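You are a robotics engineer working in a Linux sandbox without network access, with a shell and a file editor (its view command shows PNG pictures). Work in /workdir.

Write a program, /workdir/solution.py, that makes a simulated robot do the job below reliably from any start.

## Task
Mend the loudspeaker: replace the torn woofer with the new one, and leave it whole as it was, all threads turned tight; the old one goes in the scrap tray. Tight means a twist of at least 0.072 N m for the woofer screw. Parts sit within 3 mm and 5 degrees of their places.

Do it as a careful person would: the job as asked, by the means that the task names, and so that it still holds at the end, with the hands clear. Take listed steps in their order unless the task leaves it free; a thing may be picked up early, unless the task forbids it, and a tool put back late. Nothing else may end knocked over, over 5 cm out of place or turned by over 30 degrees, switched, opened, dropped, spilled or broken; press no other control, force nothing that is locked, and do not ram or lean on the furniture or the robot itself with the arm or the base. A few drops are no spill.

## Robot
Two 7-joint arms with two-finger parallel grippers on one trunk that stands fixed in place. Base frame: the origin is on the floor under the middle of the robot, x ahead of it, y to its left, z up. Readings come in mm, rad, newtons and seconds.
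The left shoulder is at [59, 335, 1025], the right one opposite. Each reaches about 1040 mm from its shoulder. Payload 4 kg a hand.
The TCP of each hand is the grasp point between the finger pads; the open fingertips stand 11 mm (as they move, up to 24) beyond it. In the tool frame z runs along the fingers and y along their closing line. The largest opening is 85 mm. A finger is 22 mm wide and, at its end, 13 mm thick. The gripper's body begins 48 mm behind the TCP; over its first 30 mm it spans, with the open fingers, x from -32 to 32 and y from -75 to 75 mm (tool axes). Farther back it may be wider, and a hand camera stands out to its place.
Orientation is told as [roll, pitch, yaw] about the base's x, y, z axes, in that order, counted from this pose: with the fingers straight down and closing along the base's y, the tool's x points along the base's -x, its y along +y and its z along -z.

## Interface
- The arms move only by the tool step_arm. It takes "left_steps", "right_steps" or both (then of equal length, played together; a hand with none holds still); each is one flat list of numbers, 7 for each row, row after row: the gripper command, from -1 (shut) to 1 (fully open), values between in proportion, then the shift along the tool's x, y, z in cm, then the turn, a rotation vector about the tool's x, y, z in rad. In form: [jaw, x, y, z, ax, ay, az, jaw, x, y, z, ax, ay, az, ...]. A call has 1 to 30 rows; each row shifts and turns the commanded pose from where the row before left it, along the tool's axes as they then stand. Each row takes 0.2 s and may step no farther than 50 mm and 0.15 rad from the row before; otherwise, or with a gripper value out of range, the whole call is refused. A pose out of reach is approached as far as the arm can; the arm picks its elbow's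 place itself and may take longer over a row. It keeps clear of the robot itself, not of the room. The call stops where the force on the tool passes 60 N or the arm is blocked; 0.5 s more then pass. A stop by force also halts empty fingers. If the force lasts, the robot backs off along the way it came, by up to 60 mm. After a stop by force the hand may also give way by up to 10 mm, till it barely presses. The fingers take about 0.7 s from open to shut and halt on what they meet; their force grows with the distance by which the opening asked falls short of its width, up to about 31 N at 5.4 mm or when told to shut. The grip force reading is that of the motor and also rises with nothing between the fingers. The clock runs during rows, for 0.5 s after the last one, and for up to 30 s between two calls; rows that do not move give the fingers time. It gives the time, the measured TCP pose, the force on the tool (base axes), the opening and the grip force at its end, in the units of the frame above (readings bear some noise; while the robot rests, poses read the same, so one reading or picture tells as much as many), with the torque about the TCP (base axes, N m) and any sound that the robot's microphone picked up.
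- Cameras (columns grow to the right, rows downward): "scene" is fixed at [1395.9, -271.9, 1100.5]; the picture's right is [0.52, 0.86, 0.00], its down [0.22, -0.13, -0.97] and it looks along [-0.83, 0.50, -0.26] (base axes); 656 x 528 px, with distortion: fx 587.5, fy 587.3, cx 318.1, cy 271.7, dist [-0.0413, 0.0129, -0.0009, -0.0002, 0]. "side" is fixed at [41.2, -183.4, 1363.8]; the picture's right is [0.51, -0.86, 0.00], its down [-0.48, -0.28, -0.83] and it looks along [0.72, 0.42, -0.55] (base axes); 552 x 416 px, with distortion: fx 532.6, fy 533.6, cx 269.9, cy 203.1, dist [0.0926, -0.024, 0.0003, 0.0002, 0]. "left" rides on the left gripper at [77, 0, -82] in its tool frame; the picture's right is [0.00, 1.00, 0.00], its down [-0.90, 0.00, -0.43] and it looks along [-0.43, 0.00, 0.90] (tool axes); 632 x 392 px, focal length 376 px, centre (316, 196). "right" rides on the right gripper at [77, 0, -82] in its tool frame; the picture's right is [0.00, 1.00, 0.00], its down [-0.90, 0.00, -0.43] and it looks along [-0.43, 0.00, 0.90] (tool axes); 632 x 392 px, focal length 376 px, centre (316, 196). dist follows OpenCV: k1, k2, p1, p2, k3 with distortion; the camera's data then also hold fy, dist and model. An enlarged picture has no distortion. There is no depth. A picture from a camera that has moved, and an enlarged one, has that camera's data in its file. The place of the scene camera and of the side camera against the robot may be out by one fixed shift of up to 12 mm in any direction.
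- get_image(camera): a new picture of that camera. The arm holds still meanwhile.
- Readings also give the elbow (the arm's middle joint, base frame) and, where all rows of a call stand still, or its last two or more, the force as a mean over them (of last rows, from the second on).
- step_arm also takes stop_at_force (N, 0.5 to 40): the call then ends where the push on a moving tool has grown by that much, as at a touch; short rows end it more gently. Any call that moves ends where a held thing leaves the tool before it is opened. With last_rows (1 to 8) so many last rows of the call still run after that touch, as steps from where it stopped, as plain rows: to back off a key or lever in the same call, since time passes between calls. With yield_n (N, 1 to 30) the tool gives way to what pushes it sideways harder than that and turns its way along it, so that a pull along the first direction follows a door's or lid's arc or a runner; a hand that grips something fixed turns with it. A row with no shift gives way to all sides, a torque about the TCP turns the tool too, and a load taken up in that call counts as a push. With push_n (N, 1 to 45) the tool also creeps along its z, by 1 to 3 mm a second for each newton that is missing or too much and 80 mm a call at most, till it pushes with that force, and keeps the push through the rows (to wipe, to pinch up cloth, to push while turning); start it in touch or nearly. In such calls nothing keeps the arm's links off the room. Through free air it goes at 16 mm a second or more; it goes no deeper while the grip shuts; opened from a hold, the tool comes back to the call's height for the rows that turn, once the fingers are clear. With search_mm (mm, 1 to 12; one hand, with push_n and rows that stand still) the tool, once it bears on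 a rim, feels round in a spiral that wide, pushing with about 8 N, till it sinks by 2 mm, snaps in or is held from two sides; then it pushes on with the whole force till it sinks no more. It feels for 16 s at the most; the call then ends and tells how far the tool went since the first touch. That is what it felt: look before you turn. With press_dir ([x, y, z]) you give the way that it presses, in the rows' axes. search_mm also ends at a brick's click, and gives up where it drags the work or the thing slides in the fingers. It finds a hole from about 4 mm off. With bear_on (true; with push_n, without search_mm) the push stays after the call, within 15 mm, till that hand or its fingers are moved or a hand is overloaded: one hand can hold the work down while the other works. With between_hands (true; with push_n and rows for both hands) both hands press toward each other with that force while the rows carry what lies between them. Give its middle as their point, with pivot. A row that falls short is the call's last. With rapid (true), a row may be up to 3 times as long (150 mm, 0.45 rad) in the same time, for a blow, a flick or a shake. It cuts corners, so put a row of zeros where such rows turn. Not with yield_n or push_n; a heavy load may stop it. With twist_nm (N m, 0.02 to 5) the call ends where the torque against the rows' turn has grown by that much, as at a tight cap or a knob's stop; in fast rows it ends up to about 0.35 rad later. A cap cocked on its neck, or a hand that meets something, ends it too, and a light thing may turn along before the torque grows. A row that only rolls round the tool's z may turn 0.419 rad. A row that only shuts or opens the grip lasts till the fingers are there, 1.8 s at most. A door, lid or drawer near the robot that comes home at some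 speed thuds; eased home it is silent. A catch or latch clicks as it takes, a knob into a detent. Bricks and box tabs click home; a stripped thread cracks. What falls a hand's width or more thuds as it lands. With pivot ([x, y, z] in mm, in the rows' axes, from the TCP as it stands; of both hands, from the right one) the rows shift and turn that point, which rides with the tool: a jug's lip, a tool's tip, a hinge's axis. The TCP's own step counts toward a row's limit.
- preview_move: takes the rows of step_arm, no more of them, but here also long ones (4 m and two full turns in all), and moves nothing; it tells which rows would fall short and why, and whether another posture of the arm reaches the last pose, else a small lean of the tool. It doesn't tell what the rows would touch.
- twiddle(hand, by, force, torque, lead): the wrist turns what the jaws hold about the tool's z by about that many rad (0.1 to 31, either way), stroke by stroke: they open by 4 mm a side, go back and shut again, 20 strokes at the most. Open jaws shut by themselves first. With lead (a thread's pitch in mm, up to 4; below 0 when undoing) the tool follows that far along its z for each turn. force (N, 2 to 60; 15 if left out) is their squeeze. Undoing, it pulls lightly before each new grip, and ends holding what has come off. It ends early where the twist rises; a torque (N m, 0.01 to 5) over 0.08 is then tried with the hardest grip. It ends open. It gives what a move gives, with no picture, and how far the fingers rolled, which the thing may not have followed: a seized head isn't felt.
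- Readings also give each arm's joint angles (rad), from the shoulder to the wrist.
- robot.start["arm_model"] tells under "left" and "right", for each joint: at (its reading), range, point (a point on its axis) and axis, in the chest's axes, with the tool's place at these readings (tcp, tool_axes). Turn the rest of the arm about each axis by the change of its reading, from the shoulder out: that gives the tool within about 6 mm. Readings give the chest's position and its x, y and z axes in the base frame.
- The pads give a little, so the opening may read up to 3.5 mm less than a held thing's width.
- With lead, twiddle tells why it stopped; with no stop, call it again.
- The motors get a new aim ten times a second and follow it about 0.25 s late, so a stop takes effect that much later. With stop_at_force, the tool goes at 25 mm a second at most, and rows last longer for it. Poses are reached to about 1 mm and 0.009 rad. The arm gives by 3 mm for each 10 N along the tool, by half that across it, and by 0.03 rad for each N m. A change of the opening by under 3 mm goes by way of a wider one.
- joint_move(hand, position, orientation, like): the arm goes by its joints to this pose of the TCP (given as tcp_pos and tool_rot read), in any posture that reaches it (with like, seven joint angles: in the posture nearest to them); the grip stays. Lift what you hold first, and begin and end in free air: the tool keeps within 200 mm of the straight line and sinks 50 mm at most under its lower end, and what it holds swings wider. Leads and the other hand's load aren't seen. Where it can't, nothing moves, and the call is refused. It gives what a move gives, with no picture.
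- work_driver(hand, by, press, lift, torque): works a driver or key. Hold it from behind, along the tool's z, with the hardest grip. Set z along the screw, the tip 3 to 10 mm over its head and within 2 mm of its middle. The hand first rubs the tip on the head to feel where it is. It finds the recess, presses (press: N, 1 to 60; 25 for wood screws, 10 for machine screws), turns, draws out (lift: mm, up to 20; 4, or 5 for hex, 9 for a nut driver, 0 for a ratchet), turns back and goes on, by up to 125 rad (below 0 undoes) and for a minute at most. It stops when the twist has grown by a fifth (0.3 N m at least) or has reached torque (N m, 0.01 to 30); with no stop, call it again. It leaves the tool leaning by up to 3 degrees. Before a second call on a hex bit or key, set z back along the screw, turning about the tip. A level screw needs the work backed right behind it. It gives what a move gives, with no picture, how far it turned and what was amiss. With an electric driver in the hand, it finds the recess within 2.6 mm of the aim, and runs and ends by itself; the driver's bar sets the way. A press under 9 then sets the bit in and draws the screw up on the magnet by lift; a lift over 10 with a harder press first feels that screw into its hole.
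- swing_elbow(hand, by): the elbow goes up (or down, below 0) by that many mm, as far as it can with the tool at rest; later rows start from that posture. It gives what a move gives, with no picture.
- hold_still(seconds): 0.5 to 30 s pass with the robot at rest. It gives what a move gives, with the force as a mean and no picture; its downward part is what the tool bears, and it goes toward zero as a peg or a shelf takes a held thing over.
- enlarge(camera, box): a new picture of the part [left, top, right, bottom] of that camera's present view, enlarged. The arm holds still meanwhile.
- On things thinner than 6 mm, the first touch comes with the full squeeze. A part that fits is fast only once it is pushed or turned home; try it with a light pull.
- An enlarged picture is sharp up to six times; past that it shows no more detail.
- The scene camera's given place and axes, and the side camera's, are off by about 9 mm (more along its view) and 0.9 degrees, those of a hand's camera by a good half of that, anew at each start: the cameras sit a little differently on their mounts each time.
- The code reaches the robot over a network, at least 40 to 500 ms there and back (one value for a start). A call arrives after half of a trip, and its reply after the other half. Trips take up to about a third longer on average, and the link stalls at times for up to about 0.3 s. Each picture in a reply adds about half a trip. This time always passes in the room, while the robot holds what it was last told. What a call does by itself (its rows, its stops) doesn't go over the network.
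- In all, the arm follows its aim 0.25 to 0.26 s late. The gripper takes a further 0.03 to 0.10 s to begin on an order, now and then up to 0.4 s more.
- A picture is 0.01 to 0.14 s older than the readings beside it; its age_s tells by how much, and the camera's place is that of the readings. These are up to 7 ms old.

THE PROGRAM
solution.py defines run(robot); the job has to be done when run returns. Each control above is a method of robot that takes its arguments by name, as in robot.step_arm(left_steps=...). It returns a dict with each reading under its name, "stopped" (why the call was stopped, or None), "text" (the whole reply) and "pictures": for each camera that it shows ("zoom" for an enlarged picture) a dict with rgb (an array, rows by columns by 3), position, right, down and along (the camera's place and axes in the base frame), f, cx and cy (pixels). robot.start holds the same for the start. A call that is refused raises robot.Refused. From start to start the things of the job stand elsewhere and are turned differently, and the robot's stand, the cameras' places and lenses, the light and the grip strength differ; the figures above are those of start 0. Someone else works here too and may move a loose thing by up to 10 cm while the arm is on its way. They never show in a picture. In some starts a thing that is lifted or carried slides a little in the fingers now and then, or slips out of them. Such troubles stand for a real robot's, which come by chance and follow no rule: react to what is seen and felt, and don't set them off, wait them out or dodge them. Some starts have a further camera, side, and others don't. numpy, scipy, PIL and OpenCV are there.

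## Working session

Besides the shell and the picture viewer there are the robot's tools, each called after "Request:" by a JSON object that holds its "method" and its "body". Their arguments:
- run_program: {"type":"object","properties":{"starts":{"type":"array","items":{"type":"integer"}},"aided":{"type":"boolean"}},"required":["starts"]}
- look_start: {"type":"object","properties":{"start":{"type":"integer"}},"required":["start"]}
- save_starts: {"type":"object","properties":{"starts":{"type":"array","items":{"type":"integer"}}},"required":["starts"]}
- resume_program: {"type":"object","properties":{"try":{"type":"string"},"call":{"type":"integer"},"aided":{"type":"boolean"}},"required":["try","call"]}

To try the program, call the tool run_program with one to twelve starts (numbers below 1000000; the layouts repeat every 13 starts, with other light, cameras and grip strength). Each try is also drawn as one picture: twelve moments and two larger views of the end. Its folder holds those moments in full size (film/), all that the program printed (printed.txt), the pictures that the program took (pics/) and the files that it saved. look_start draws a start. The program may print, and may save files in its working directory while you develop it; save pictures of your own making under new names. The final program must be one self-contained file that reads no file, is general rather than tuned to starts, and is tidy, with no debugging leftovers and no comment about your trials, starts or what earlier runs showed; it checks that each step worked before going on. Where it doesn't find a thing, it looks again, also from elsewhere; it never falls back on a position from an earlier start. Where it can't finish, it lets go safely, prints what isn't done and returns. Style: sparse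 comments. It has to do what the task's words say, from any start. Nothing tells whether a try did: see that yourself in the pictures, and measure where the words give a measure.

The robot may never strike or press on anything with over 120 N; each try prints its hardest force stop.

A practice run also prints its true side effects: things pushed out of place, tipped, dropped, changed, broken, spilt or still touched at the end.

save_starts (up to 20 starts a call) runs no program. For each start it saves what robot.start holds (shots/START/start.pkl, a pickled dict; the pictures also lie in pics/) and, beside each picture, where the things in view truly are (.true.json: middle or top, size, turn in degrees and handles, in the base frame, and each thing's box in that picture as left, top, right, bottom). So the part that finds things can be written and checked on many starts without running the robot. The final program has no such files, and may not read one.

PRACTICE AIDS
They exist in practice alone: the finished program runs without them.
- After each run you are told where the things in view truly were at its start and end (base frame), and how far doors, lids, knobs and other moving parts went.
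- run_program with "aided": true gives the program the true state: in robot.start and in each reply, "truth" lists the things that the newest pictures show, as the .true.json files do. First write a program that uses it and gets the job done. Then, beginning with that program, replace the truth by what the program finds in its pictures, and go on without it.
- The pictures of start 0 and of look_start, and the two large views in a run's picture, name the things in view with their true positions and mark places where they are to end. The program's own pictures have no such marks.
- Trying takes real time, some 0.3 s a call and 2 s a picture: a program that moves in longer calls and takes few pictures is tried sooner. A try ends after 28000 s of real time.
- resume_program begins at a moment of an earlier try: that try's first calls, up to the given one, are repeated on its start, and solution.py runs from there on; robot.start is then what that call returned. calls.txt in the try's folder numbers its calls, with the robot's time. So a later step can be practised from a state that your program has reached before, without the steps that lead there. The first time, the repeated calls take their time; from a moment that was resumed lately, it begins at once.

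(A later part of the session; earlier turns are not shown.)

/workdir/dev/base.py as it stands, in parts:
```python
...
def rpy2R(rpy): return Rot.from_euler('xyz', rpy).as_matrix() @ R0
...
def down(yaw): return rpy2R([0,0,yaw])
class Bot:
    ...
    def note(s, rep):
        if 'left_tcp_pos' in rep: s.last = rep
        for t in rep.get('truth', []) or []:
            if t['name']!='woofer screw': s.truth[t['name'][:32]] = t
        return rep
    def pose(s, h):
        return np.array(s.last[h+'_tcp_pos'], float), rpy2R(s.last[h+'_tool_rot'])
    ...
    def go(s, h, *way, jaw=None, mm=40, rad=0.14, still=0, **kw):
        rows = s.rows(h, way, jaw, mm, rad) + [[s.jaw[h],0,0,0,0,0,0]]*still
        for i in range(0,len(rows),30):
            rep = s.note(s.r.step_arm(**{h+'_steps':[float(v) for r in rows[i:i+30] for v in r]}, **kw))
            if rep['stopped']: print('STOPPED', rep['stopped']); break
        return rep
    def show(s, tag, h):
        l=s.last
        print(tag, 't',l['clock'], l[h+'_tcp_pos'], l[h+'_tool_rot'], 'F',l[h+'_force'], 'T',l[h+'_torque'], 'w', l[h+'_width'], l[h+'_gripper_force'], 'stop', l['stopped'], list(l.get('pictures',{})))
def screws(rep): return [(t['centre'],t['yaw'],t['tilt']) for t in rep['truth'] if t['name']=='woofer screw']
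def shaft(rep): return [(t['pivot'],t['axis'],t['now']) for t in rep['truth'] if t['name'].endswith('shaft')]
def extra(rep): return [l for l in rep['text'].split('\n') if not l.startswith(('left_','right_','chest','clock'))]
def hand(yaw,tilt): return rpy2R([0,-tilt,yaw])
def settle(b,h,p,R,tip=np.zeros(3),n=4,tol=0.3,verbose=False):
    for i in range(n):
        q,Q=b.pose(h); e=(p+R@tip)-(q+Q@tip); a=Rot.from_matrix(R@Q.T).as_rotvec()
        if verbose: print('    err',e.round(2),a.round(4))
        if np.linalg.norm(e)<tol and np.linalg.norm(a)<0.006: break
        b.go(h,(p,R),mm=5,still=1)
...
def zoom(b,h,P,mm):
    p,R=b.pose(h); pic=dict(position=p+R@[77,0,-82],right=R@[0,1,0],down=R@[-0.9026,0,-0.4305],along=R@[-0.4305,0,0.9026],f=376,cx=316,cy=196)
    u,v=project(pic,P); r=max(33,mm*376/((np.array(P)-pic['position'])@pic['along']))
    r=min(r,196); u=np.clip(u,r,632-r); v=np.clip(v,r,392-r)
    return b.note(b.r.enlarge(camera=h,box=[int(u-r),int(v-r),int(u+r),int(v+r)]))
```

View /workdir/view/a.png

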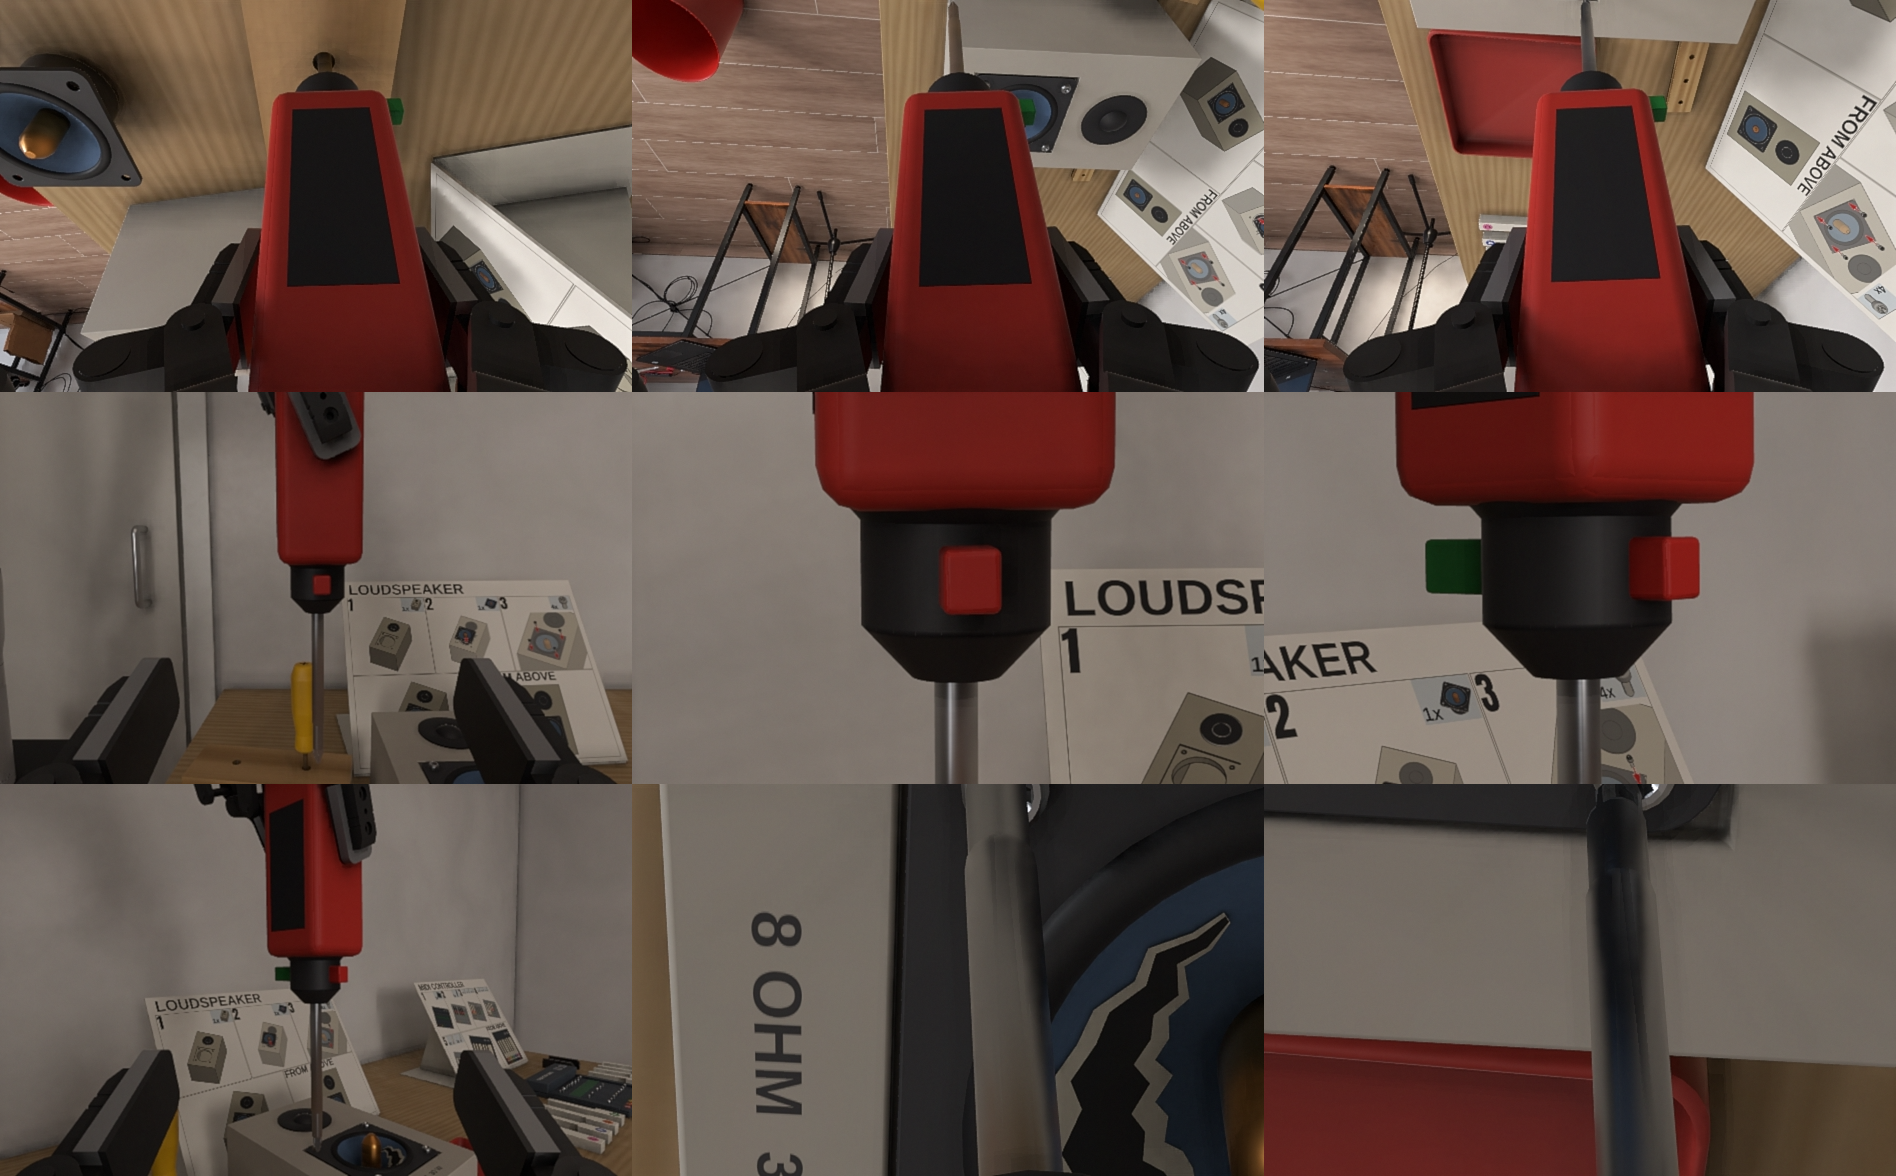

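```bash
cd /workdir; cat > dev/calsim.py <<'E'
import numpy as np, sys
sys.path.insert(0,'dev')
from base import *
C=np.array([[0,1,0],[-0.9026,0,-0.4305],[-0.4305,0,0.9026]]).T
def view(yaw,tilt,roll,dist,u,v):
    R=rpy2R([np.radians(roll),-np.radians(tilt),np.radians(yaw)]); d=np.array([(u-316)/376,(v-196)/376,1]); d/=np.linalg.norm(d)
    return -dist*R@C@d-R@[77,0,-82],R
def cov(V):
    def f(x):
        o=[]
        for p,R in V:
            c=p+R@(np.array([77,0,-82])+x[:3]); A=R@C@Rot.from_rotvec(x[3:6]).as_matrix(); q=A.T@(x[6:]-c); o+=list(q[:2]/q[2]*np.linalg.norm(A.T@c))
        return np.array(o)
    J=np.array([(f(np.eye(9)[i]*1e-4)-f(np.zeros(9)))/1e-4 for i in range(9)]).T/0.12
    S=np.linalg.inv(J.T@J); return np.sqrt(np.diag(S))
V=[(15,0,0,280,316,90),(15,15,0,165,316,170),(15,-20,0,200,500,70),(60,0,20,280,110,90),(100,15,0,170,130,120),(100,-20,0,280,316,230),(150,0,-20,270,530,110),(190,10,0,165,316,60),(190,-20,0,260,200,170)]
P=[view(*v) for v in V]
for v,(p,R) in zip(V,P): print(v,p.round(0),(p+24*R[:,2]).round(0))
print(cov(P).round(4))
E
python3 dev/calsim.py
cat >> dev/base.py <<'E'
CAMAX=np.array([[0,1,0],[-0.9026,0,-0.4305],[-0.4305,0,0.9026]]).T
def view(P,yaw,tilt,roll,dist,u,v):
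    R=rpy2R([np.radians(roll),-np.radians(tilt),np.radians(yaw)]); d=np.array([(u-316)/376,(v-196)/376,1]); d/=np.linalg.norm(d)
    return P-dist*R@CAMAX@d-R@[77,0,-82],R
def thing(rep,name):
    return [t for t in rep['truth'] if t['name'].startswith(name)][0]
E
cat > dev/e5.py <<'E'
def run(robot):
    import json
    b=Bot(robot); T=b.truth; log=[]
    def keep(tag,r):
        p=list(r['pictures'].values())[0]
        log.append(dict(tag=tag,pic=p,truth=r['truth'],read={k:v for k,v in b.last.items() if k.startswith(('left_','right_'))}))
        pickle.dump(log,open('data.pkl','wb')); return r
    def pic(tag,h='left'): return keep(tag,b.note(robot.get_image(camera=h)))
    def ex(r): 
        e=[x for x in extra(r) if 'allow a turn' not in x]
        if e: print('   !',e)
    ex(b.go('right',([300,-430,1150],down(0))))
    ex(b.go('left',([400,130,1200],hand(0.1,0.0)))); pic('over0')
    ex(b.go('left',([560,130,1130],hand(0.1,0.25)))); pic('over1')
    d=np.array(T['electric cross screwdriver']['centre']); top=d+[0,0,67]
    V=[(15,0,0,280,316,90),(15,15,0,175,316,120),(15,-20,0,200,500,70),(60,0,20,280,110,90),(100,15,0,190,130,100),(100,-20,0,280,316,230),(150,0,-20,270,530,110),(190,10,0,165,316,60),(190,-20,0,260,200,170)]
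    for i,v in enumerate(V):
        ex(b.go('left',view(top,*v),still=2)); keep('cal%d'%i,zoom(b,'left',top,35))
    n=np.array(T['new woofer']['centre'])+[0,0,18]
    ex(b.go('left',([top[0],top[1]-60,1060],hand(1.7,0))))
    ex(b.go('left',view(n,70,0,0,330,316,130),still=2)); keep('new0',zoom(b,'left',n,70))
    ex(b.go('left',view(n,10,-5,0,330,316,130),still=2)); keep('new1',zoom(b,'left',n,70))
    w=np.array(T['torn woofer']['centre'])+[0,0,18]
    ex(b.go('left',view(w,5,8,0,260,316,120),still=2)); pic('spk'); keep('spk0',zoom(b,'left',w,58))
    ex(b.go('left',view(w,-10,12,0,190,316,130),still=2)); keep('spk1',zoom(b,'left',w,58))
    S=sorted([np.array(s[0]) for s in screws(b.last)],key=lambda s:s[0])
    ex(b.go('left',(b.pose('left')[0]+[-40,0,80],None)))
    d=np.array(T['electric cross screwdriver']['centre']); yaw=np.radians(T['electric cross screwdriver']['yaw'])
    th=np.radians(24); Q=hand(yaw,th); g=np.array([d[0],d[1]+0.5,966-13])
    ex(b.go('left', (g+[0,0,70],Q), jaw=0.6)); pic('pregrasp')
    print('driver before/after',d,T['electric cross screwdriver']['centre'])
    d=np.array(T['electric cross screwdriver']['centre']); g=np.array([d[0],d[1]+0.5,966-13])
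    ex(b.go('left', (g+[0,0,70],Q),(g,Q), mm=15, still=1)); settle(b,'left',g,Q,n=2); print(b.last['left_joint angles'])
    b.go('left', jaw=-1, still=5); b.show('gripped','left')
    def tipnow(tag):
        p,R=b.pose('left'); s=thing(b.last,'electric cross screwdriver shaft'); t=R.T@(np.array(s['pivot'])-p); print(tag,'tip in hand',t.round(1),(R.T@s['axis']).round(2),b.last['left_width']); return t
    tipnow('grip')
    p,R=b.pose('left')
    ex(b.go('left', (p+[0,0,90],None), mm=15, still=1)); tipnow('lift')
    keep('held0',zoom(b,'left',b.pose('left')[0]+[0,0,-80],75))
    Q=hand(np.pi/2,th); c=np.array([430,-40,1000.])
    tip=tipnow('lift')
    ex(b.go('left', (p+[0,0,200],None),(c-Q@tip,Q), still=2)); tip=tipnow('carry')
    pic('held1')
    bar=np.array(thing(b.last,'way bar')['centre']); ax=np.array(thing(b.last,'way bar')['axis'])
    H=hand(np.pi/2,np.radians(75)); H=H@Rot.from_euler('z',np.pi).as_matrix()
    q=bar-H[:,2]*3+[0,0,-3]
    ex(b.go('right',(q+[0,-120,0],H),jaw=1)); pic('side0','right'); keep('side1',zoom(b,'right',bar+[0,0,-50],65))
    ex(b.go('right',(q,H),mm=20,still=1)); pic('bar0','right'); b.show('bar','right'); print(b.last['right_joint angles'])
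    for sgn in (1,-1):
        for i in range(8):
            p,R=b.pose('right'); r=b.go('right',(q+sgn*ax*(10+2*i),H),mm=4,still=3); ex(r)
            print('  ',((b.pose('right')[0]-q)@ax).round(1),(np.array(r['right_force'])@ax).round(1),(np.array(r['left_force'])@ax).round(1),thing(r,'way bar')['now'])
        b.go('right',(q,H),mm=10,still=1); pic('bar%d'%sgn,'right'); pic('held_bar%d'%sgn)
    ex(b.go('right',(q+[0,-120,0],H),([300,-430,1150],H)))
    tip=tipnow('bar')
    for s in S:
        Q=hand(np.arctan2(s[1]-335,s[0]-60)+0.3,th)
        t=s+[0,0,13]
        ex(b.go('left',(t+[0,0,25]-Q@tip,Q),still=1)); tip=tipnow('over')
        ex(b.go('left',(t-Q@tip,Q),mm=10,still=1))
        settle(b,'left',t-Q@tip,Q,tip,tol=0.7)
        r=keep('at',zoom(b,'left',t+[0,0,70],75)); print(s,shaft(r),b.last['left_joint angles'])
        for F,n in ((3,8),(14,15),(14,15),(14,10)):
            r=b.go('left',still=n,push_n=F,press_dir=list(Q.T@[0,0,-1])); ex(r)
            p,R=b.pose('left'); print('   tip',(p+R@tip).round(1),r['left_force'],r['left_torque'],shaft(r)[0][::2])
        p,R=b.pose('left'); b.go('left',(p+[0,0,35],R),mm=10,still=1); print(screws(b.last))
    p,R=b.pose('left'); ex(b.go('left',(p+[-60,0,30],R)))
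    tipnow('end')
E
cat dev/base.py dev/e5.py > solution.py
```

```text
(15, 0, 0, 280, 316, 90) [ 29.   8. 194.] [ 29.   8. 170.]
(15, 15, 0, 165, 316, 170) [-3. -1. 73.] [ 3.  1. 50.]
(15, -20, 0, 200, 500, 70) [104. -59.  73.] [ 96. -61.  51.]
(60, 0, 20, 280, 110, 90) [-41.  64. 197.] [-48.  68. 174.]
(100, 15, 0, 170, 130, 120) [-77.   8.  74.] [-78.  14.  51.]
(100, -20, 0, 280, 316, 230) [  1.  -7. 172.] [  3. -15. 149.]
(150, 0, -20, 270, 530, 110) [ 14.  75. 184.] [ 18.  82. 162.]
(190, 10, 0, 165, 316, 60) [-45.  -8.  92.] [-49.  -9.  68.]
(190, -20, 0, 260, 200, 170) [-24. -82. 145.] [-16. -80. 122.]
[2.310e-01 1.597e-01 5.999e-01 8.000e-04 7.000e-04 4.000e-04 4.180e-02
 4.980e-02 1.826e-01]
```

Request:
{"method": "run_program", "body": {"starts": [10], "aided": true}}

```text
start 10: the program crashed; ended at 59 s after 40 calls; force stops 0; side effects: speaker tools power is still touched; picture: runs/009_start10/film.png
truly, at the start (base frame, mm): spare loudspeaker middle [634.0, 25.0, 806.0], turned 10.0 degrees; new woofer middle [376.0, -28.0, 773.0], turned -70.0 degrees; woofer screw middle [610.0, -60.0, 867.0], turned 10.0 degrees; woofer screw middle [596.0, 17.0, 867.0], turned 10.0 degrees; woofer screw middle [673.0, 31.0, 867.0], turned 10.0 degrees; torn woofer middle [641.0, -15.0, 853.0], turned 10.0 degrees; scrap tray top [835.0, -25.0, 744.0], turned 0.0 degrees; electric cross screwdriver middle [379.0, 178.0, 899.0], turned -16.0 degrees; cross screwdriver middle [459.0, 154.0, 841.0], turned -16.0 degrees; tool block middle [419.0, 166.0, 775.0], turned -16.0 degrees
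truly, at the end (base frame, mm): spare loudspeaker middle [634.0, 25.0, 806.0], turned 10.0 degrees; new woofer middle [376.0, -28.0, 773.0], turned -70.0 degrees; woofer screw middle [610.0, -60.0, 867.0], turned 10.0 degrees; woofer screw middle [596.0, 17.0, 867.0], turned 10.0 degrees; woofer screw middle [687.0, -46.0, 867.0], turned 10.0 degrees; woofer screw middle [673.0, 31.0, 867.0], turned 10.0 degrees; torn woofer middle [641.0, -15.0, 853.0], turned 10.0 degrees; scrap tray top [835.0, -25.0, 744.0], turned 0.0 degrees; electric cross screwdriver middle [379.0, 178.0, 899.0], turned -16.0 degrees; way bar (green end pushed in: it drives in; red: o middle [380.0, 183.0, 848.0], slid to -5.0 (shut -5.0, open 5.0); cross screwdriver middle [459.0, 154.0, 841.0], turned -16.0 degrees; tool block middle [419.0, 166.0, 775.0], turned -16.0 degrees; leaflet middle [760.0, 357.0, 873.0], turned -4.0 degrees
truly, parts that move: way bar (green end pushed in: it drives in; red: o slides from -5 (shut) to 5 (open) mm: -5 at the start, -5 to -5 on the way, -5 at the end
driver before/after [379. 178. 899.] [379.0, 178.0, 899.0]
[-0.841, 0.222, -1.534, 2.283, 0.745, 0.571, 2.187]
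gripped t 58.5 [379.0, 178.3, 952.9] [0.003, -0.419, -0.276] F [1.0, -0.1, 0.5] T [0.01, 0.03, 0.02] w 41.9 32.9 stop None []
Traceback (most recent call last):
  File "solution.py", line 108, in run
    tipnow('grip')
    ~~~~~~^^^^^^^^
  File "solution.py", line 107, in tipnow
    p,R=b.pose('left'); s=thing(b.last,'electric cross screwdriver shaft'); t=R.T@(np.array(s['pivot'])-p); print(tag,'tip in hand',t.round(1),(R.T@s['axis']).round(2),b.last['left_width']); return t
                          ~~~~~^^^^^^^^^^^^^^^^^^^^^^^^^^^^^^^^^^^^^^^^^^^
  File "solution.py", line 71, in thing
    return [t for t in rep['truth'] if t['name'].startswith(name)][0]
           ~~~~~~~~~~~~~~~~~~~~~~~~~~~~~~~~~~~~~~~~~~~~~~~~~~~~~~~^^^
IndexError: list index out of range
```

```bash
cd /workdir; cat runs/009_start10/printed.txt | cut -c1-330; ls runs/009_start10
```

```text
driver before/after [379. 178. 899.] [379.0, 178.0, 899.0]
[-0.841, 0.222, -1.534, 2.283, 0.745, 0.571, 2.187]
gripped t 58.5 [379.0, 178.3, 952.9] [0.003, -0.419, -0.276] F [1.0, -0.1, 0.5] T [0.01, 0.03, 0.02] w 41.9 32.9 stop None []
Traceback (most recent call last):
  File "solution.py", line 108, in run
    tipnow('grip')
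    ~~~~~~^^^^^^^^
  File "solution.py", line 107, in tipnow
    p,R=b.pose('left'); s=thing(b.last,'electric cross screwdriver shaft'); t=R.T@(np.array(s['pivot'])-p); print(tag,'tip in hand',t.round(1),(R.T@s['axis']).round(2),b.last['left_width']); return t
                          ~~~~~^^^^^^^^^^^^^^^^^^^^^^^^^^^^^^^^^^^^^^^^^^^
  File "solution.py", line 71, in thing
    return [t for t in rep['truth'] if t['name'].startswith(name)][0]
           ~~~~~~~~~~~~~~~~~~~~~~~~~~~~~~~~~~~~~~~~~~~~~~~~~~~~~~~^^^
IndexError: list index out of range
calls.txt
data.pkl
film
film.png
pics
printed.txt
solution.py
```

```bash
cd /workdir; python3 - <<'E'
s=open('dev/e5.py').read()
s=s.replace("        p,R=b.pose('left'); s=thing(b.last,'electric cross screwdriver shaft');","        if tag in ('grip','carry','bar'): pic(tag); b.note(robot.hold_still(seconds=0.5))\n        p,R=b.pose('left'); s=T['electric cross screwdriver shaft'];")
s=s.replace("bar=np.array(thing(b.last,'way bar')['centre']); ax=np.array(thing(b.last,'way bar')['axis'])","K='way bar (green end pushed in: it'; bar=np.array(T[K]['centre']); ax=np.array(T[K]['axis'])")
s=s.replace("thing(r,'way bar')['now']","T[K]['now']")
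s=s.replace("shaft(r)[0][::2]","[x[::2] for x in shaft(r)]")
s=s.replace("S=sorted([np.array(s[0]) for s in screws(b.last)],key=lambda s:s[0])","S=sorted([np.array(s[0]) for s in screws(log[-1])],key=lambda s:s[0])")
open('dev/e5.py','w').write(s)
E
cat dev/base.py dev/e5.py > solution.py
```

```text
(no output)
```

Request:
{"method": "run_program", "body": {"starts": [10,3,5], "aided": true}}

```text
start 10: the program ran to its end; ended at 204 s after 122 calls; force stops 0; side effects: speaker tools power is still touched; picture: runs/010_start10/film.png
truly, at the start (base frame, mm): spare loudspeaker middle [634.0, 25.0, 806.0], turned 10.0 degrees; new woofer middle [376.0, -28.0, 773.0], turned -70.0 degrees; woofer screw middle [610.0, -60.0, 867.0], turned 10.0 degrees; woofer screw middle [596.0, 17.0, 867.0], turned 10.0 degrees; woofer screw middle [673.0, 31.0, 867.0], turned 10.0 degrees; torn woofer middle [641.0, -15.0, 853.0], turned 10.0 degrees; scrap tray top [835.0, -25.0, 744.0], turned 0.0 degrees; electric cross screwdriver middle [379.0, 178.0, 899.0], turned -16.0 degrees; cross screwdriver middle [459.0, 154.0, 841.0], turned -16.0 degrees; tool block middle [419.0, 166.0, 775.0], turned -16.0 degrees
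truly, at the end (base frame, mm): spare loudspeaker middle [634.0, 25.0, 806.0], turned 10.0 degrees; new woofer middle [376.0, -28.0, 773.0], turned -70.0 degrees; woofer screw middle [610.0, -60.0, 872.0], turned -109.0 degrees; woofer screw middle [596.0, 17.0, 872.0], turned -33.0 degrees; woofer screw middle [687.0, -46.0, 872.0], turned 23.0 degrees; torn woofer middle [641.0, -15.0, 853.0], turned 10.0 degrees; scrap tray top [835.0, -25.0, 744.0], turned 0.0 degrees; electric cross screwdriver middle [629.0, -46.0, 1083.0], turned -14.0 degrees; way bar (green end pushed in: it drives in; red: o middle [630.0, -41.0, 1032.0], slid to -5.0 (shut -5.0, open 5.0); electric cross screwdriver shaft middle [627.0, -45.0, 979.0], turned to 27392.0 degrees (shut 0.0, open 360.0); cross screwdriver middle [459.0, 155.0, 841.0], turned -16.0 degrees; scrap tray middle [835.0, -25.0, 755.0], turned 0.0 degrees
truly, parts that move: way bar (green end pushed in: it drives in; red: o slides from -5 (shut) to 5 (open) mm: -5 at the start, -5 to -5 on the way, -5 at the end; electric cross screwdriver shaft turns from 0 (shut) to 360 (open) degrees: -0 at the start, -0 to 27392 on the way, 27392 at the end
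.0], -109.0, 0), ([596.0, 17.0, 872.0], -33.0, 0), ([673.0, 31.0, 867.0], 10.0, 0)]
   ! ['hardest press of base, trunk or arm so far: 59 N', 'stops so far: 1']
over tip in hand [ 8.660e+01 -1.000e-01  1.874e+02] [-0.42  0.   -0.91] 41.9
   ! ['hardest press of base, trunk or arm so far: 59 N', 'stops so far: 1']
[673.  31. 867.] [([674.0, 31.0, 880.0], [0.01, 0.0, 1.0], 13595.6)] [0.171, 0.777, -0.925, 0.895, 0.869, 1.363, 2.436]
   ! ['hardest press of base, trunk or arm so far: 59 N', 'stops so far: 1']
   tip [672.7  30.7 872.9] [0.4, -1.0, 1.1] [-0.12, 0.02, -0.01] [([673.0, 31.0, 873.0], 13595.6)]
   ! ['hardest press of base, trunk or arm so far: 59 N', 'stops so far: 1']
   tip [673.5  30.5 876.1] [-1.1, -1.1, 12.8] [-0.08, 0.13, 0.02] [([673.0, 31.0, 876.0], 15544.0)]
   ! ['hardest press of base, trunk or arm so far: 59 N', 'stops so far: 1']
   tip [673.9  30.4 876.8] [-0.5, 0.4, 11.3] [-0.11, 0.05, 0.02] [([673.0, 30.0, 877.0], 18218.0)]
   ! ['hardest press of base, trunk or arm so far: 59 N', 'stops so far: 1']
   tip [673.5  30.3 876.8] [-0.4, -0.6, 11.1] [-0.06, 0.04, 0.0] [([673.0, 30.0, 877.0], 20091.4)]
[([610.0, -60.0, 872.0], -109.0, 0), ([596.0, 17.0, 872.0], -33.0, 0), ([687.0, -46.0, 867.0], 10.0, 0)]
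   ! ['hardest press of base, trunk or arm so far: 59 N', 'stops so far: 1']
over tip in hand [ 86.9  -0.6 187.5] [-0.42  0.   -0.91] 41.9
   ! ['hardest press of base, trunk or arm so far: 59 N', 'stops so far: 1']
[687. -46. 867.] [([689.0, -46.0, 880.0], [0.01, 0.0, 1.0], 20547.4)] [0.389, 0.901, -0.862, 0.581, 0.894, 1.456, 2.571]
   ! ['hardest press of base, trunk or arm so far: 59 N', 'stops so far: 1']
   tip [687.2 -46.5 871.8] [-0.5, -0.4, -0.1] [-0.1, 0.14, -0.03] [([687.0, -46.0, 872.0], 20547.4)]
   ! ['hardest press of base, trunk or arm so far: 59 N', 'stops so far: 1']
   tip [688.5 -46.9 875.9] [-1.7, 0.2, 12.1] [0.04, 0.26, -0.07] [([687.0, -46.0, 876.0], 22528.5)]
   ! ['hardest press of base, trunk or arm so far: 59 N', 'stops so far: 1']
   tip [689.6 -47.3 876.3] [-0.1, 0.3, 11.6] [-0.03, 0.17, 0.0] [([687.0, -46.0, 877.0], 25100.5)]
   ! ['hardest press of base, trunk or arm so far: 59 N', 'stops so far: 1']
   tip [689.7 -47.3 876.3] [-1.1, 0.7, 10.5] [-0.09, 0.12, -0.01] [([687.0, -46.0, 877.0], 26956.5)]
[([610.0, -60.0, 872.0], -109.0, 0), ([596.0, 17.0, 872.0], -33.0, 0)]
   ! ['hardest press of base, trunk or arm so far: 59 N', 'stops so far: 1']
end tip in hand [ 89.3  -0.  186.4] [-0.43 -0.   -0.9 ] 41.9

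start 3: the program ran to its end; ended at 175 s after 124 calls; force stops 0; side effects: speaker tools power is still touched; picture: runs/010_start3/film.png
truly, at the start (base frame, mm): spare loudspeaker middle [682.0, 142.0, 806.0], turned 0.0 degrees; new woofer middle [503.0, 65.0, 773.0], turned -152.0 degrees; woofer screw middle [643.0, 63.0, 867.0], turned 0.0 degrees; woofer screw middle [643.0, 141.0, 867.0], turned 0.0 degrees; woofer screw middle [721.0, 63.0, 867.0], turned 0.0 degrees; woofer screw middle [721.0, 141.0, 867.0], turned 0.0 degrees; torn woofer middle [682.0, 102.0, 853.0], turned 0.0 degrees; scrap tray top [885.0, 75.0, 744.0], turned 0.0 degrees; electric cross screwdriver middle [439.0, 231.0, 899.0], turned 22.0 degrees; way bar (green end pushed in: it drives in; red: o middle [438.0, 236.0, 848.0], slid to -5.0 (shut -5.0, open 5.0); cross screwdriver middle [517.0, 261.0, 841.0], turned 22.0 degrees; tool block middle [479.0, 246.0, 775.0], turned 22.0 degrees
truly, at the end (base frame, mm): spare loudspeaker middle [682.0, 142.0, 806.0], turned 0.0 degrees; new woofer middle [503.0, 65.0, 773.0], turned -152.0 degrees; woofer screw middle [644.0, 63.0, 872.0], turned 1.0 degrees; woofer screw middle [643.0, 141.0, 872.0], turned -174.0 degrees; woofer screw middle [722.0, 63.0, 872.0], turned 30.0 degrees; woofer screw middle [721.0, 141.0, 872.0], turned -40.0 degrees; torn woofer middle [682.0, 102.0, 853.0], turned 0.0 degrees; scrap tray top [885.0, 75.0, 744.0], turned 0.0 degrees; electric cross screwdriver middle [662.0, 141.0, 1086.0], turned 1.0 degrees; way bar (green end pushed in: it drives in; red: o middle [660.0, 146.0, 1035.0], slid to -5.0 (shut -5.0, open 5.0); electric cross screwdriver shaft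 middle [659.0, 141.0, 982.0], turned to 25041.5 degrees (shut 0.0, open 360.0); cross screwdriver middle [517.0, 260.0, 841.0], turned 22.0 degrees; tool block middle [479.0, 246.0, 775.0], turned 22.0 degrees
truly, parts that move: way bar (green end pushed in: it drives in; red: o slides from -5 (shut) to 5 (open) mm: -5 at the start, -5 to -5 on the way, -5 at the end; electric cross screwdriver shaft turns from 0 (shut) to 360 (open) degrees: -0.1 at the start, -0.3 to 25041.5 on the way, 25041.5 at the end
1.7] [0.21, 0.08, -0.05] [([644.0, 63.0, 877.0], 4115.5)]
   tip [644.2  62.2 876.2] [-1.0, -0.4, 10.7] [0.1, -0.03, -0.05] [([644.0, 63.0, 877.0], 5853.4)]
[([644.0, 63.0, 872.0], 1.0, 0), ([643.0, 141.0, 867.0], 0.0, 0), ([721.0, 63.0, 867.0], 0.0, 0), ([721.0, 141.0, 867.0], 0.0, 0)]
over tip in hand [ 86.5  -0.  189.4] [-0.42  0.   -0.91] 42.1
[643. 141. 867.] [([643.0, 141.0, 881.0], [0.01, 0.0, 1.0], 6128.8)] [0.356, 0.449, -0.044, 1.225, 0.188, 1.079, 2.717]
   tip [643.1 141.5 872.3] [1.1, 0.6, 2.0] [0.15, 0.05, 0.03] [([643.0, 141.0, 873.0], 6128.8)]
   tip [643.8 141.6 875.6] [-0.8, 0.8, 13.2] [0.26, 0.23, -0.01] [([643.0, 141.0, 876.0], 7936.3)]
   tip [644.1 141.5 876.4] [-1.2, 1.4, 11.5] [0.2, 0.17, -0.02] [([644.0, 141.0, 877.0], 10447.3)]
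   tip [643.8 141.4 876.4] [-0.8, 1.3, 10.8] [0.2, 0.18, -0.01] [([644.0, 141.0, 877.0], 12162.3)]
[([644.0, 63.0, 872.0], 1.0, 0), ([643.0, 141.0, 872.0], -174.0, 0), ([721.0, 63.0, 867.0], 0.0, 0), ([721.0, 141.0, 867.0], 0.0, 0)]
over tip in hand [ 86.5  -0.7 188.8] [-0.41 -0.   -0.91] 42.1
[721.  63. 867.] [([721.0, 64.0, 880.0], [0.01, 0.0, 1.0], 12427.1)] [0.412, 0.738, -0.079, 0.724, 0.206, 1.292, 2.754]
   tip [721.4  62.6 872.4] [0.7, -0.4, 1.0] [-0.05, -0.07, -0.02] [([721.0, 63.0, 872.0], 12427.1)]
   tip [721.6  62.7 876.6] [-1.4, 0.7, 11.6] [0.07, 0.18, -0.05] [([721.0, 63.0, 876.0], 14475.7)]
   tip [722.   62.4 876.9] [-1.0, 0.6, 11.7] [0.05, 0.09, 0.0] [([722.0, 63.0, 877.0], 16961.7)]
   tip [722.   62.3 876.9] [-0.1, 0.3, 11.4] [0.06, 0.06, -0.03] [([722.0, 63.0, 877.0], 18653.1)]
[([644.0, 63.0, 872.0], 1.0, 0), ([643.0, 141.0, 872.0], -174.0, 0), ([722.0, 63.0, 872.0], 30.0, 0), ([721.0, 141.0, 867.0], 0.0, 0)]
over tip in hand [8.700e+01 1.000e-01 1.892e+02] [-0.42  0.   -0.91] 42.1
[721. 141. 867.] [([720.0, 141.0, 881.0], [0.02, 0.0, 1.0], 18935.1)] [0.309, 0.663, -0.079, 0.862, 0.215, 1.236, 2.731]
   tip [721.1 141.7 872.7] [-0.8, 0.1, 3.0] [-0.04, 0.06, 0.0] [([721.0, 141.0, 873.0], 18935.1)]
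   tip [722.6 141.6 876.7] [-0.9, 1.1, 11.8] [0.06, 0.26, -0.02] [([721.0, 141.0, 877.0], 20910.3)]
   tip [724.  141.4 876.2] [0.6, 0.7, 11.0] [0.05, -0.02, -0.01] [([722.0, 141.0, 877.0], 22994.4)]
   tip [723.9 141.5 876.2] [0.4, -0.3, 10.9] [0.07, 0.02, -0.02] [([721.0, 141.0, 877.0], 24755.1)]
[([644.0, 63.0, 872.0], 1.0, 0), ([643.0, 141.0, 872.0], -174.0, 0), ([722.0, 63.0, 872.0], 30.0, 0), ([721.0, 141.0, 872.0], -40.0, 0)]
end tip in hand [ 88.7  -0.5 188. ] [-0.43  0.   -0.91] 42.1

start 5: the program ran to its end; ended at 177 s after 120 calls; force stops 0; side effects: speaker tools power is still touched; picture: runs/010_start5/film.png
truly, at the start (base frame, mm): spare loudspeaker middle [567.0, -24.0, 806.0], turned -2.0 degrees; new woofer middle [325.0, -67.0, 773.0], turned -56.0 degrees; woofer screw middle [526.0, -102.0, 867.0], turned -2.0 degrees; woofer screw middle [528.0, -24.0, 867.0], turned -2.0 degrees; woofer screw middle [604.0, -105.0, 867.0], turned -2.0 degrees; woofer screw middle [606.0, -27.0, 867.0], turned -2.0 degrees; torn woofer middle [566.0, -64.0, 853.0], turned -2.0 degrees; scrap tray top [785.0, -75.0, 744.0], turned 0.0 degrees; electric cross screwdriver middle [302.0, 128.0, 899.0], turned -22.0 degrees; cross screwdriver middle [379.0, 96.0, 841.0], turned -22.0 degrees; way bar (green end pushed in: it drives in; red: o middle [304.0, 133.0, 848.0], slid to -5.0 (shut -5.0, open 5.0); electric cross screwdriver shaft middle [302.0, 128.0, 795.0], turned to -0.0 degrees (shut 0.0, open 360.0); tool block middle [341.0, 112.0, 775.0], turned -22.0 degrees; leaflet middle [692.0, 236.0, 873.0], turned -7.0 degrees
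truly, at the end (base frame, mm): spare loudspeaker middle [568.0, -25.0, 806.0], turned -2.0 degrees; new woofer middle [325.0, -67.0, 773.0], turned -56.0 degrees; woofer screw middle [526.0, -102.0, 872.0], turned -142.0 degrees; woofer screw middle [528.0, -24.0, 872.0], turned 6.0 degrees; woofer screw middle [604.0, -104.0, 872.0], turned -175.0 degrees; woofer screw middle [606.0, -27.0, 872.0], turned 10.0 degrees; torn woofer middle [566.0, -65.0, 853.0], turned -2.0 degrees; scrap tray top [785.0, -75.0, 744.0], turned 0.0 degrees; electric cross screwdriver middle [546.0, -28.0, 1084.0], turned -17.0 degrees; way bar (green end pushed in: it drives in; red: o middle [547.0, -23.0, 1034.0], slid to -5.0 (shut -5.0, open 5.0); electric cross screwdriver shaft middle [545.0, -28.0, 980.0], turned to 26112.2 degrees (shut 0.0, open 360.0); cross screwdriver middle [378.0, 96.0, 841.0], turned -22.0 degrees; leaflet middle [692.0, 236.0, 873.0], turned -7.0 degrees; tool block middle [340.0, 111.0, 775.0], turned -22.0 degrees
truly, parts that move: way bar (green end pushed in: it drives in; red: o slides from -5 (shut) to 5 (open) mm: -5 at the start, -5 to -5 on the way, -5 at the end; electric cross screwdriver shaft turns from 0 (shut) to 360 (open) degrees: -0 at the start, -0 to 26112.2 on the way, 26112.2 at the end
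[526.0, -102.0, 877.0], 4211.8)]
   tip [ 527.5 -103.6  876.4] [0.0, 0.8, 10.5] [0.15, 0.07, 0.01] [([526.0, -102.0, 877.0], 6030.1)]
[([526.0, -102.0, 872.0], -142.0, 0), ([529.0, -24.0, 867.0], -2.0, 0), ([604.0, -105.0, 867.0], -2.0, 0), ([606.0, -27.0, 867.0], -2.0, 0)]
over tip in hand [ 83.4   0.2 188.9] [-0.41 -0.   -0.91] 41.8
[528. -24. 867.] [([527.0, -24.0, 880.0], [0.0, 0.0, 1.0], 6364.2)] [0.607, 0.387, -0.175, 1.337, 0.258, 1.045, 2.648]
   tip [529.  -24.3 872.8] [0.1, 0.5, 2.2] [0.01, -0.13, 0.01] [([529.0, -24.0, 873.0], 6364.2)]
   tip [529.3 -24.5 877.3] [-0.1, 1.8, 11.7] [0.25, 0.12, -0.01] [([529.0, -24.0, 877.0], 8432.8)]
   tip [529.6 -24.6 877.4] [0.7, 0.5, 10.6] [0.2, 0.04, -0.02] [([529.0, -24.0, 877.0], 10870.0)]
   tip [529.5 -24.4 877.3] [0.8, 1.3, 9.6] [0.18, 0.05, -0.03] [([529.0, -24.0, 877.0], 12549.3)]
[([526.0, -102.0, 872.0], -142.0, 0), ([528.0, -24.0, 872.0], 6.0, 0), ([604.0, -105.0, 867.0], -2.0, 0), ([606.0, -27.0, 867.0], -2.0, 0)]
over tip in hand [ 83.7   0.5 188.6] [-0.41 -0.   -0.91] 41.8
[ 604. -105.  867.] [([603.0, -104.0, 879.0], [0.0, 0.0, 1.0], 12870.9)] [0.656, 0.686, -0.192, 0.84, 0.295, 1.246, 2.7]
   tip [ 604.7 -104.8  873.3] [0.9, 1.0, 1.4] [0.0, -0.06, 0.01] [([604.0, -105.0, 873.0], 12870.9)]
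   tip [ 604.9 -104.9  876.6] [-0.4, 0.8, 11.7] [0.07, 0.05, 0.02] [([604.0, -105.0, 876.0], 14860.9)]
   tip [ 605.  -105.2  877.1] [0.6, 0.8, 11.6] [0.08, -0.01, 0.03] [([604.0, -105.0, 877.0], 17393.8)]
   tip [ 605.  -105.3  877.1] [0.3, 0.6, 10.2] [0.06, 0.01, -0.01] [([604.0, -105.0, 877.0], 19196.4)]
[([526.0, -102.0, 872.0], -142.0, 0), ([528.0, -24.0, 872.0], 6.0, 0), ([604.0, -104.0, 872.0], -175.0, 0), ([606.0, -27.0, 867.0], -2.0, 0)]
over tip in hand [ 83.6   0.6 188.4] [-0.41 -0.   -0.91] 41.8
[606. -27. 867.] [([605.0, -28.0, 880.0], [0.01, 0.0, 1.0], 19529.3)] [0.536, 0.56, -0.204, 1.059, 0.286, 1.152, 2.676]
   tip [607.1 -26.4 873.5] [0.6, 1.2, 2.1] [0.1, -0.1, -0.01] [([606.0, -27.0, 873.0], 19529.3)]
   tip [608.1 -27.2 876.6] [0.7, 1.6, 12.2] [0.21, 0.07, -0.02] [([607.0, -27.0, 876.0], 21450.1)]
   tip [608.3 -27.3 877.1] [0.2, 0.9, 11.3] [0.18, 0.01, 0.0] [([607.0, -27.0, 877.0], 23994.7)]
   tip [608.2 -27.3 877.1] [-0.7, 1.0, 10.9] [0.17, 0.0, -0.01] [([607.0, -27.0, 877.0], 25779.7)]
[([526.0, -102.0, 872.0], -142.0, 0), ([528.0, -24.0, 872.0], 6.0, 0), ([604.0, -104.0, 872.0], -175.0, 0), ([606.0, -27.0, 872.0], 10.0, 0)]
end tip in hand [ 85.3  -0.3 187.8] [-0.41  0.   -0.91] 41.8
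```

```bash
cd /workdir; ls runs; cat runs/*0_start10/printed.txt | cut -c1-250
```

```text
002_start0
003_start0
004_start0
005_start0
006_start0
007_start0
008_start0
009_start10
010_start10
010_start3
010_start5
driver before/after [379. 178. 899.] [379.0, 178.0, 899.0]
[-0.852, 0.236, -1.548, 2.286, 0.764, 0.571, 2.178]
gripped t 58.4 [379.4, 178.5, 952.6] [0.002, -0.422, -0.285] F [0.6, 0.2, -0.2] T [-0.01, 0.02, 0.03] w 41.9 32.9 stop None []
grip tip in hand [ 85.5  -2.2 188.1] [-0.41  0.01 -0.91] 41.9
lift tip in hand [ 85.1  -1.3 188.2] [-0.41  0.01 -0.91] 41.9
lift tip in hand [ 84.9  -2.3 188.4] [-0.41  0.01 -0.91] 41.9
STOPPED stopped in row 5 (left hand): the arm was blocked (upper arm on something outside); the commanded pose is now the measured one
   ! ['the left upper arm leant on something, up to 61 N', 'hardest press of base, trunk or arm so far: 59 N', 'stops so far: 1', 'stopped in row 5 (left hand): the arm was blocked (upper arm on something outside); the commanded pose is now the measu
carry tip in hand [ 85.   -1.6 188.4] [-0.4   0.01 -0.92] 41.9
   ! ['the left upper arm leant on something, up to 20 N', 'hardest press of base, trunk or arm so far: 59 N', 'stops so far: 1']
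   ! ['the left upper arm leant on something, up to 21 N', 'hardest press of base, trunk or arm so far: 59 N', 'stops so far: 1']
bar t 74.3 [378.5, 180.8, 1034.9] [0.002, 1.3, -1.569] F [0.0, 0.2, 0.1] T [-0.01, 0.01, 0.0] w 85.3 0.0 stop None []
[-0.195, 1.328, -1.614, 2.018, -0.956, -0.318, 2.248]
   ! ['the left upper arm leant on something, up to 21 N', 'hardest press of base, trunk or arm so far: 59 N', 'stops so far: 1']
   10.0 0.4 -0.1 -5.0
   ! ['the left upper arm leant on something, up to 18 N', 'hardest press of base, trunk or arm so far: 59 N', 'stops so far: 1']
   11.6 0.7 -0.2 -5.0
   ! ['the left upper arm leant on something, up to 18 N', 'hardest press of base, trunk or arm so far: 59 N', 'stops so far: 1']
   14.0 -0.1 0.8 -5.0
   ! ['the left upper arm leant on something, up to 18 N', 'hardest press of base, trunk or arm so far: 59 N', 'stops so far: 1']
   16.0 -0.4 -0.2 -5.0
   ! ['the left upper arm leant on something, up to 17 N', 'hardest press of base, trunk or arm so far: 59 N', 'stops so far: 1']
   17.7 -0.3 0.2 -5.0
   ! ['the left upper arm leant on something, up to 18 N', 'hardest press of base, trunk or arm so far: 59 N', 'stops so far: 1']
   19.7 0.5 -0.3 -5.0
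   ! ['the left upper arm leant on something, up to 18 N', 'hardest press of base, trunk or arm so far: 59 N', 'stops so far: 1']
   22.0 0.5 0.0 -5.0
   ! ['the left upper arm leant on something, up to 18 N', 'hardest press of base, trunk or arm so far: 59 N', 'stops so far: 1']
   24.3 0.8 -0.6 -5.0
   ! ['the left upper arm leant on something, up to 17 N', 'hardest press of base, trunk or arm so far: 59 N', 'stops so far: 1']
   -9.9 -0.4 0.2 -5.0
   ! ['the left upper arm leant on something, up to 17 N', 'hardest press of base, trunk or arm so far: 59 N', 'stops so far: 1']
   -12.1 0.3 -0.3 -5.0
   ! ['the left upper arm leant on something, up to 17 N', 'hardest press of base, trunk or arm so far: 59 N', 'stops so far: 1']
   -14.1 0.8 0.9 -5.0
   ! ['the left upper arm leant on something, up to 17 N', 'hardest press of base, trunk or arm so far: 59 N', 'stops so far: 1']
   -15.5 0.1 -0.3 -5.0
   ! ['the left upper arm leant on something, up to 20 N', 'hardest press of base, trunk or arm so far: 59 N', 'stops so far: 1']
   -17.3 1.5 -1.8 -5.0
   ! ['the left upper arm leant on something, up to 20 N', 'hardest press of base, trunk or arm so far: 59 N', 'stops so far: 1']
   -19.6 3.9 -3.8 -5.0
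   ! ['the left upper arm leant on something, up to 10 N', 'hardest press of base, trunk or arm so far: 59 N', 'stops so far: 1']
   -21.1 5.9 -4.4 -5.0
   ! ['the left upper arm leant on something, up to 6 N', 'hardest press of base, trunk or arm so far: 59 N', 'stops so far: 1']
   -23.4 7.4 -8.0 -5.0
   ! ['the left upper arm leant on something, up to 29 N', 'hardest press of base, trunk or arm so far: 59 N', 'stops so far: 1']
bar tip in hand [ 84.   -1.4 188.8] [-0.41  0.01 -0.91] 41.9
   ! ['the left upper arm leant on something, up to 18 N', 'hardest press of base, trunk or arm so far: 59 N', 'stops so far: 1']
over tip in hand [ 84.8  -0.9 189.2] [-0.41  0.01 -0.91] 41.9
   ! ['hardest press of base, trunk or arm so far: 59 N', 'stops so far: 1']
[596.  17. 867.] [([596.0, 17.0, 881.0], [0.0, 0.0, 1.0], -0.0)] [0.087, 0.661, -1.051, 1.176, 0.866, 1.3, 2.323]
   ! ['hardest press of base, trunk or arm so far: 59 N', 'stops so far: 1']
   tip [596.3  17.2 872.3] [-0.8, 1.2, 2.2] [0.27, 0.07, 0.0] [([596.0, 17.0, 873.0], -0.0)]
   ! ['hardest press of base, trunk or arm so far: 59 N', 'stops so far: 1']
   tip [596.8  16.8 876.7] [0.1, 2.2, 12.7] [0.39, 0.07, -0.02] [([596.0, 17.0, 877.0], 2060.6)]
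   ! ['hardest press of base, trunk or arm so far: 59 N', 'stops so far: 1']
   tip [597.9  15.6 875.9] [0.5, 1.3, 12.0] [0.33, -0.02, 0.0] [([597.0, 16.0, 877.0], 4455.7)]
   ! ['hardest press of base, trunk or arm so far: 59 N', 'stops so far: 1']
   tip [597.4  16.  875.9] [0.1, 1.2, 11.2] [0.29, 0.06, -0.02] [([596.0, 17.0, 877.0], 6383.4)]
[([610.0, -60.0, 867.0], 10.0, 0), ([596.0, 17.0, 872.0], -33.0, 0)]
   ! ['hardest press of base, trunk or arm so far: 59 N', 'stops so far: 1']
over tip in hand [ 85.6  -0.7 187.9] [-0.42  0.   -0.91] 41.9
   ! ['hardest press of base, trunk or arm so far: 59 N', 'stops so far: 1']
[610. -60. 867.] [([610.0, -60.0, 880.0], [0.01, 0.0, 1.0], 6835.0)] [0.304, 0.775, -0.984, 0.93, 0.904, 1.374, 2.412]
   ! ['hardest press of base, trunk or arm so far: 59 N', 'stops so far: 1']
   tip [610.1 -60.2 873. ] [0.1, 1.0, 1.5] [0.0, 0.06, 0.03] [([610.0, -60.0, 873.0], 6835.0)]
   ! ['hardest press of base, trunk or arm so far: 59 N', 'stops so far: 1']
   tip [610.  -60.3 877.4] [-1.1, 0.9, 13.7] [0.12, 0.1, -0.01] [([610.0, -60.0, 877.0], 8872.9)]
   ! ['hardest press of base, trunk or arm so far: 59 N', 'stops so far: 1']
   tip [610.8 -61.2 876.5] [0.4, -0.5, 9.5] [0.02, 0.0, 0.0] [([610.0, -60.0, 877.0], 11322.1)]
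   ! ['hardest press of base, trunk or arm so far: 59 N', 'stops so far: 1']
   tip [610.8 -61.1 876.5] [1.3, 0.4, 10.4] [0.07, 0.04, -0.01] [([610.0, -60.0, 877.0], 13180.2)]
[([610.0, -60.0, 872.0], -109.0, 0), ([596.0, 17.0, 872.0], -33.0, 0), ([673.0, 31.0, 867.0], 10.0, 0)]
   ! ['hardest press of base, trunk or arm so far: 59 N', 'stops so far: 1']
over tip in hand [ 8.660e+01 -1.000e-01  1.874e+02] [-0.42  0.   -0.91] 41.9
   ! ['hardest press of base, trunk or arm so far: 59 N', 'stops so far: 1']
[673.  31. 867.] [([674.0, 31.0, 880.0], [0.01, 0.0, 1.0], 13595.6)] [0.171, 0.777, -0.925, 0.895, 0.869, 1.363, 2.436]
   ! ['hardest press of base, trunk or arm so far: 59 N', 'stops so far: 1']
   tip [672.7  30.7 872.9] [0.4, -1.0, 1.1] [-0.12, 0.02, -0.01] [([673.0, 31.0, 873.0], 13595.6)]
   ! ['hardest press of base, trunk or arm so far: 59 N', 'stops so far: 1']
   tip [673.5  30.5 876.1] [-1.1, -1.1, 12.8] [-0.08, 0.13, 0.02] [([673.0, 31.0, 876.0], 15544.0)]
   ! ['hardest press of base, trunk or arm so far: 59 N', 'stops so far: 1']
   tip [673.9  30.4 876.8] [-0.5, 0.4, 11.3] [-0.11, 0.05, 0.02] [([673.0, 30.0, 877.0], 18218.0)]
   ! ['hardest press of base, trunk or arm so far: 59 N', 'stops so far: 1']
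   tip [673.5  30.3 876.8] [-0.4, -0.6, 11.1] [-0.06, 0.04, 0.0] [([673.0, 30.0, 877.0], 20091.4)]
[([610.0, -60.0, 872.0], -109.0, 0), ([596.0, 17.0, 872.0], -33.0, 0), ([687.0, -46.0, 867.0], 10.0, 0)]
   ! ['hardest press of base, trunk or arm so far: 59 N', 'stops so far: 1']
over tip in hand [ 86.9  -0.6 187.5] [-0.42  0.   -0.91] 41.9
   ! ['hardest press of base, trunk or arm so far: 59 N', 'stops so far: 1']
[687. -46. 867.] [([689.0, -46.0, 880.0], [0.01, 0.0, 1.0], 20547.4)] [0.389, 0.901, -0.862, 0.581, 0.894, 1.456, 2.571]
   ! ['hardest press of base, trunk or arm so far: 59 N', 'stops so far: 1']
   tip [687.2 -46.5 871.8] [-0.5, -0.4, -0.1] [-0.1, 0.14, -0.03] [([687.0, -46.0, 872.0], 20547.4)]
   ! ['hardest press of base, trunk or arm so far: 59 N', 'stops so far: 1']
   tip [688.5 -46.9 875.9] [-1.7, 0.2, 12.1] [0.04, 0.26, -0.07] [([687.0, -46.0, 876.0], 22528.5)]
   ! ['hardest press of base, trunk or arm so far: 59 N', 'stops so far: 1']
   tip [689.6 -47.3 876.3] [-0.1, 0.3, 11.6] [-0.03, 0.17, 0.0] [([687.0, -46.0, 877.0], 25100.5)]
   ! ['hardest press of base, trunk or arm so far: 59 N', 'stops so far: 1']
   tip [689.7 -47.3 876.3] [-1.1, 0.7, 10.5] [-0.09, 0.12, -0.01] [([687.0, -46.0, 877.0], 26956.5)]
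[([610.0, -60.0, 872.0], -109.0, 0), ([596.0, 17.0, 872.0], -33.0, 0)]
   ! ['hardest press of base, trunk or arm so far: 59 N', 'stops so far: 1']
end tip in hand [ 89.3  -0.  186.4] [-0.43 -0.   -0.9 ] 41.9
```

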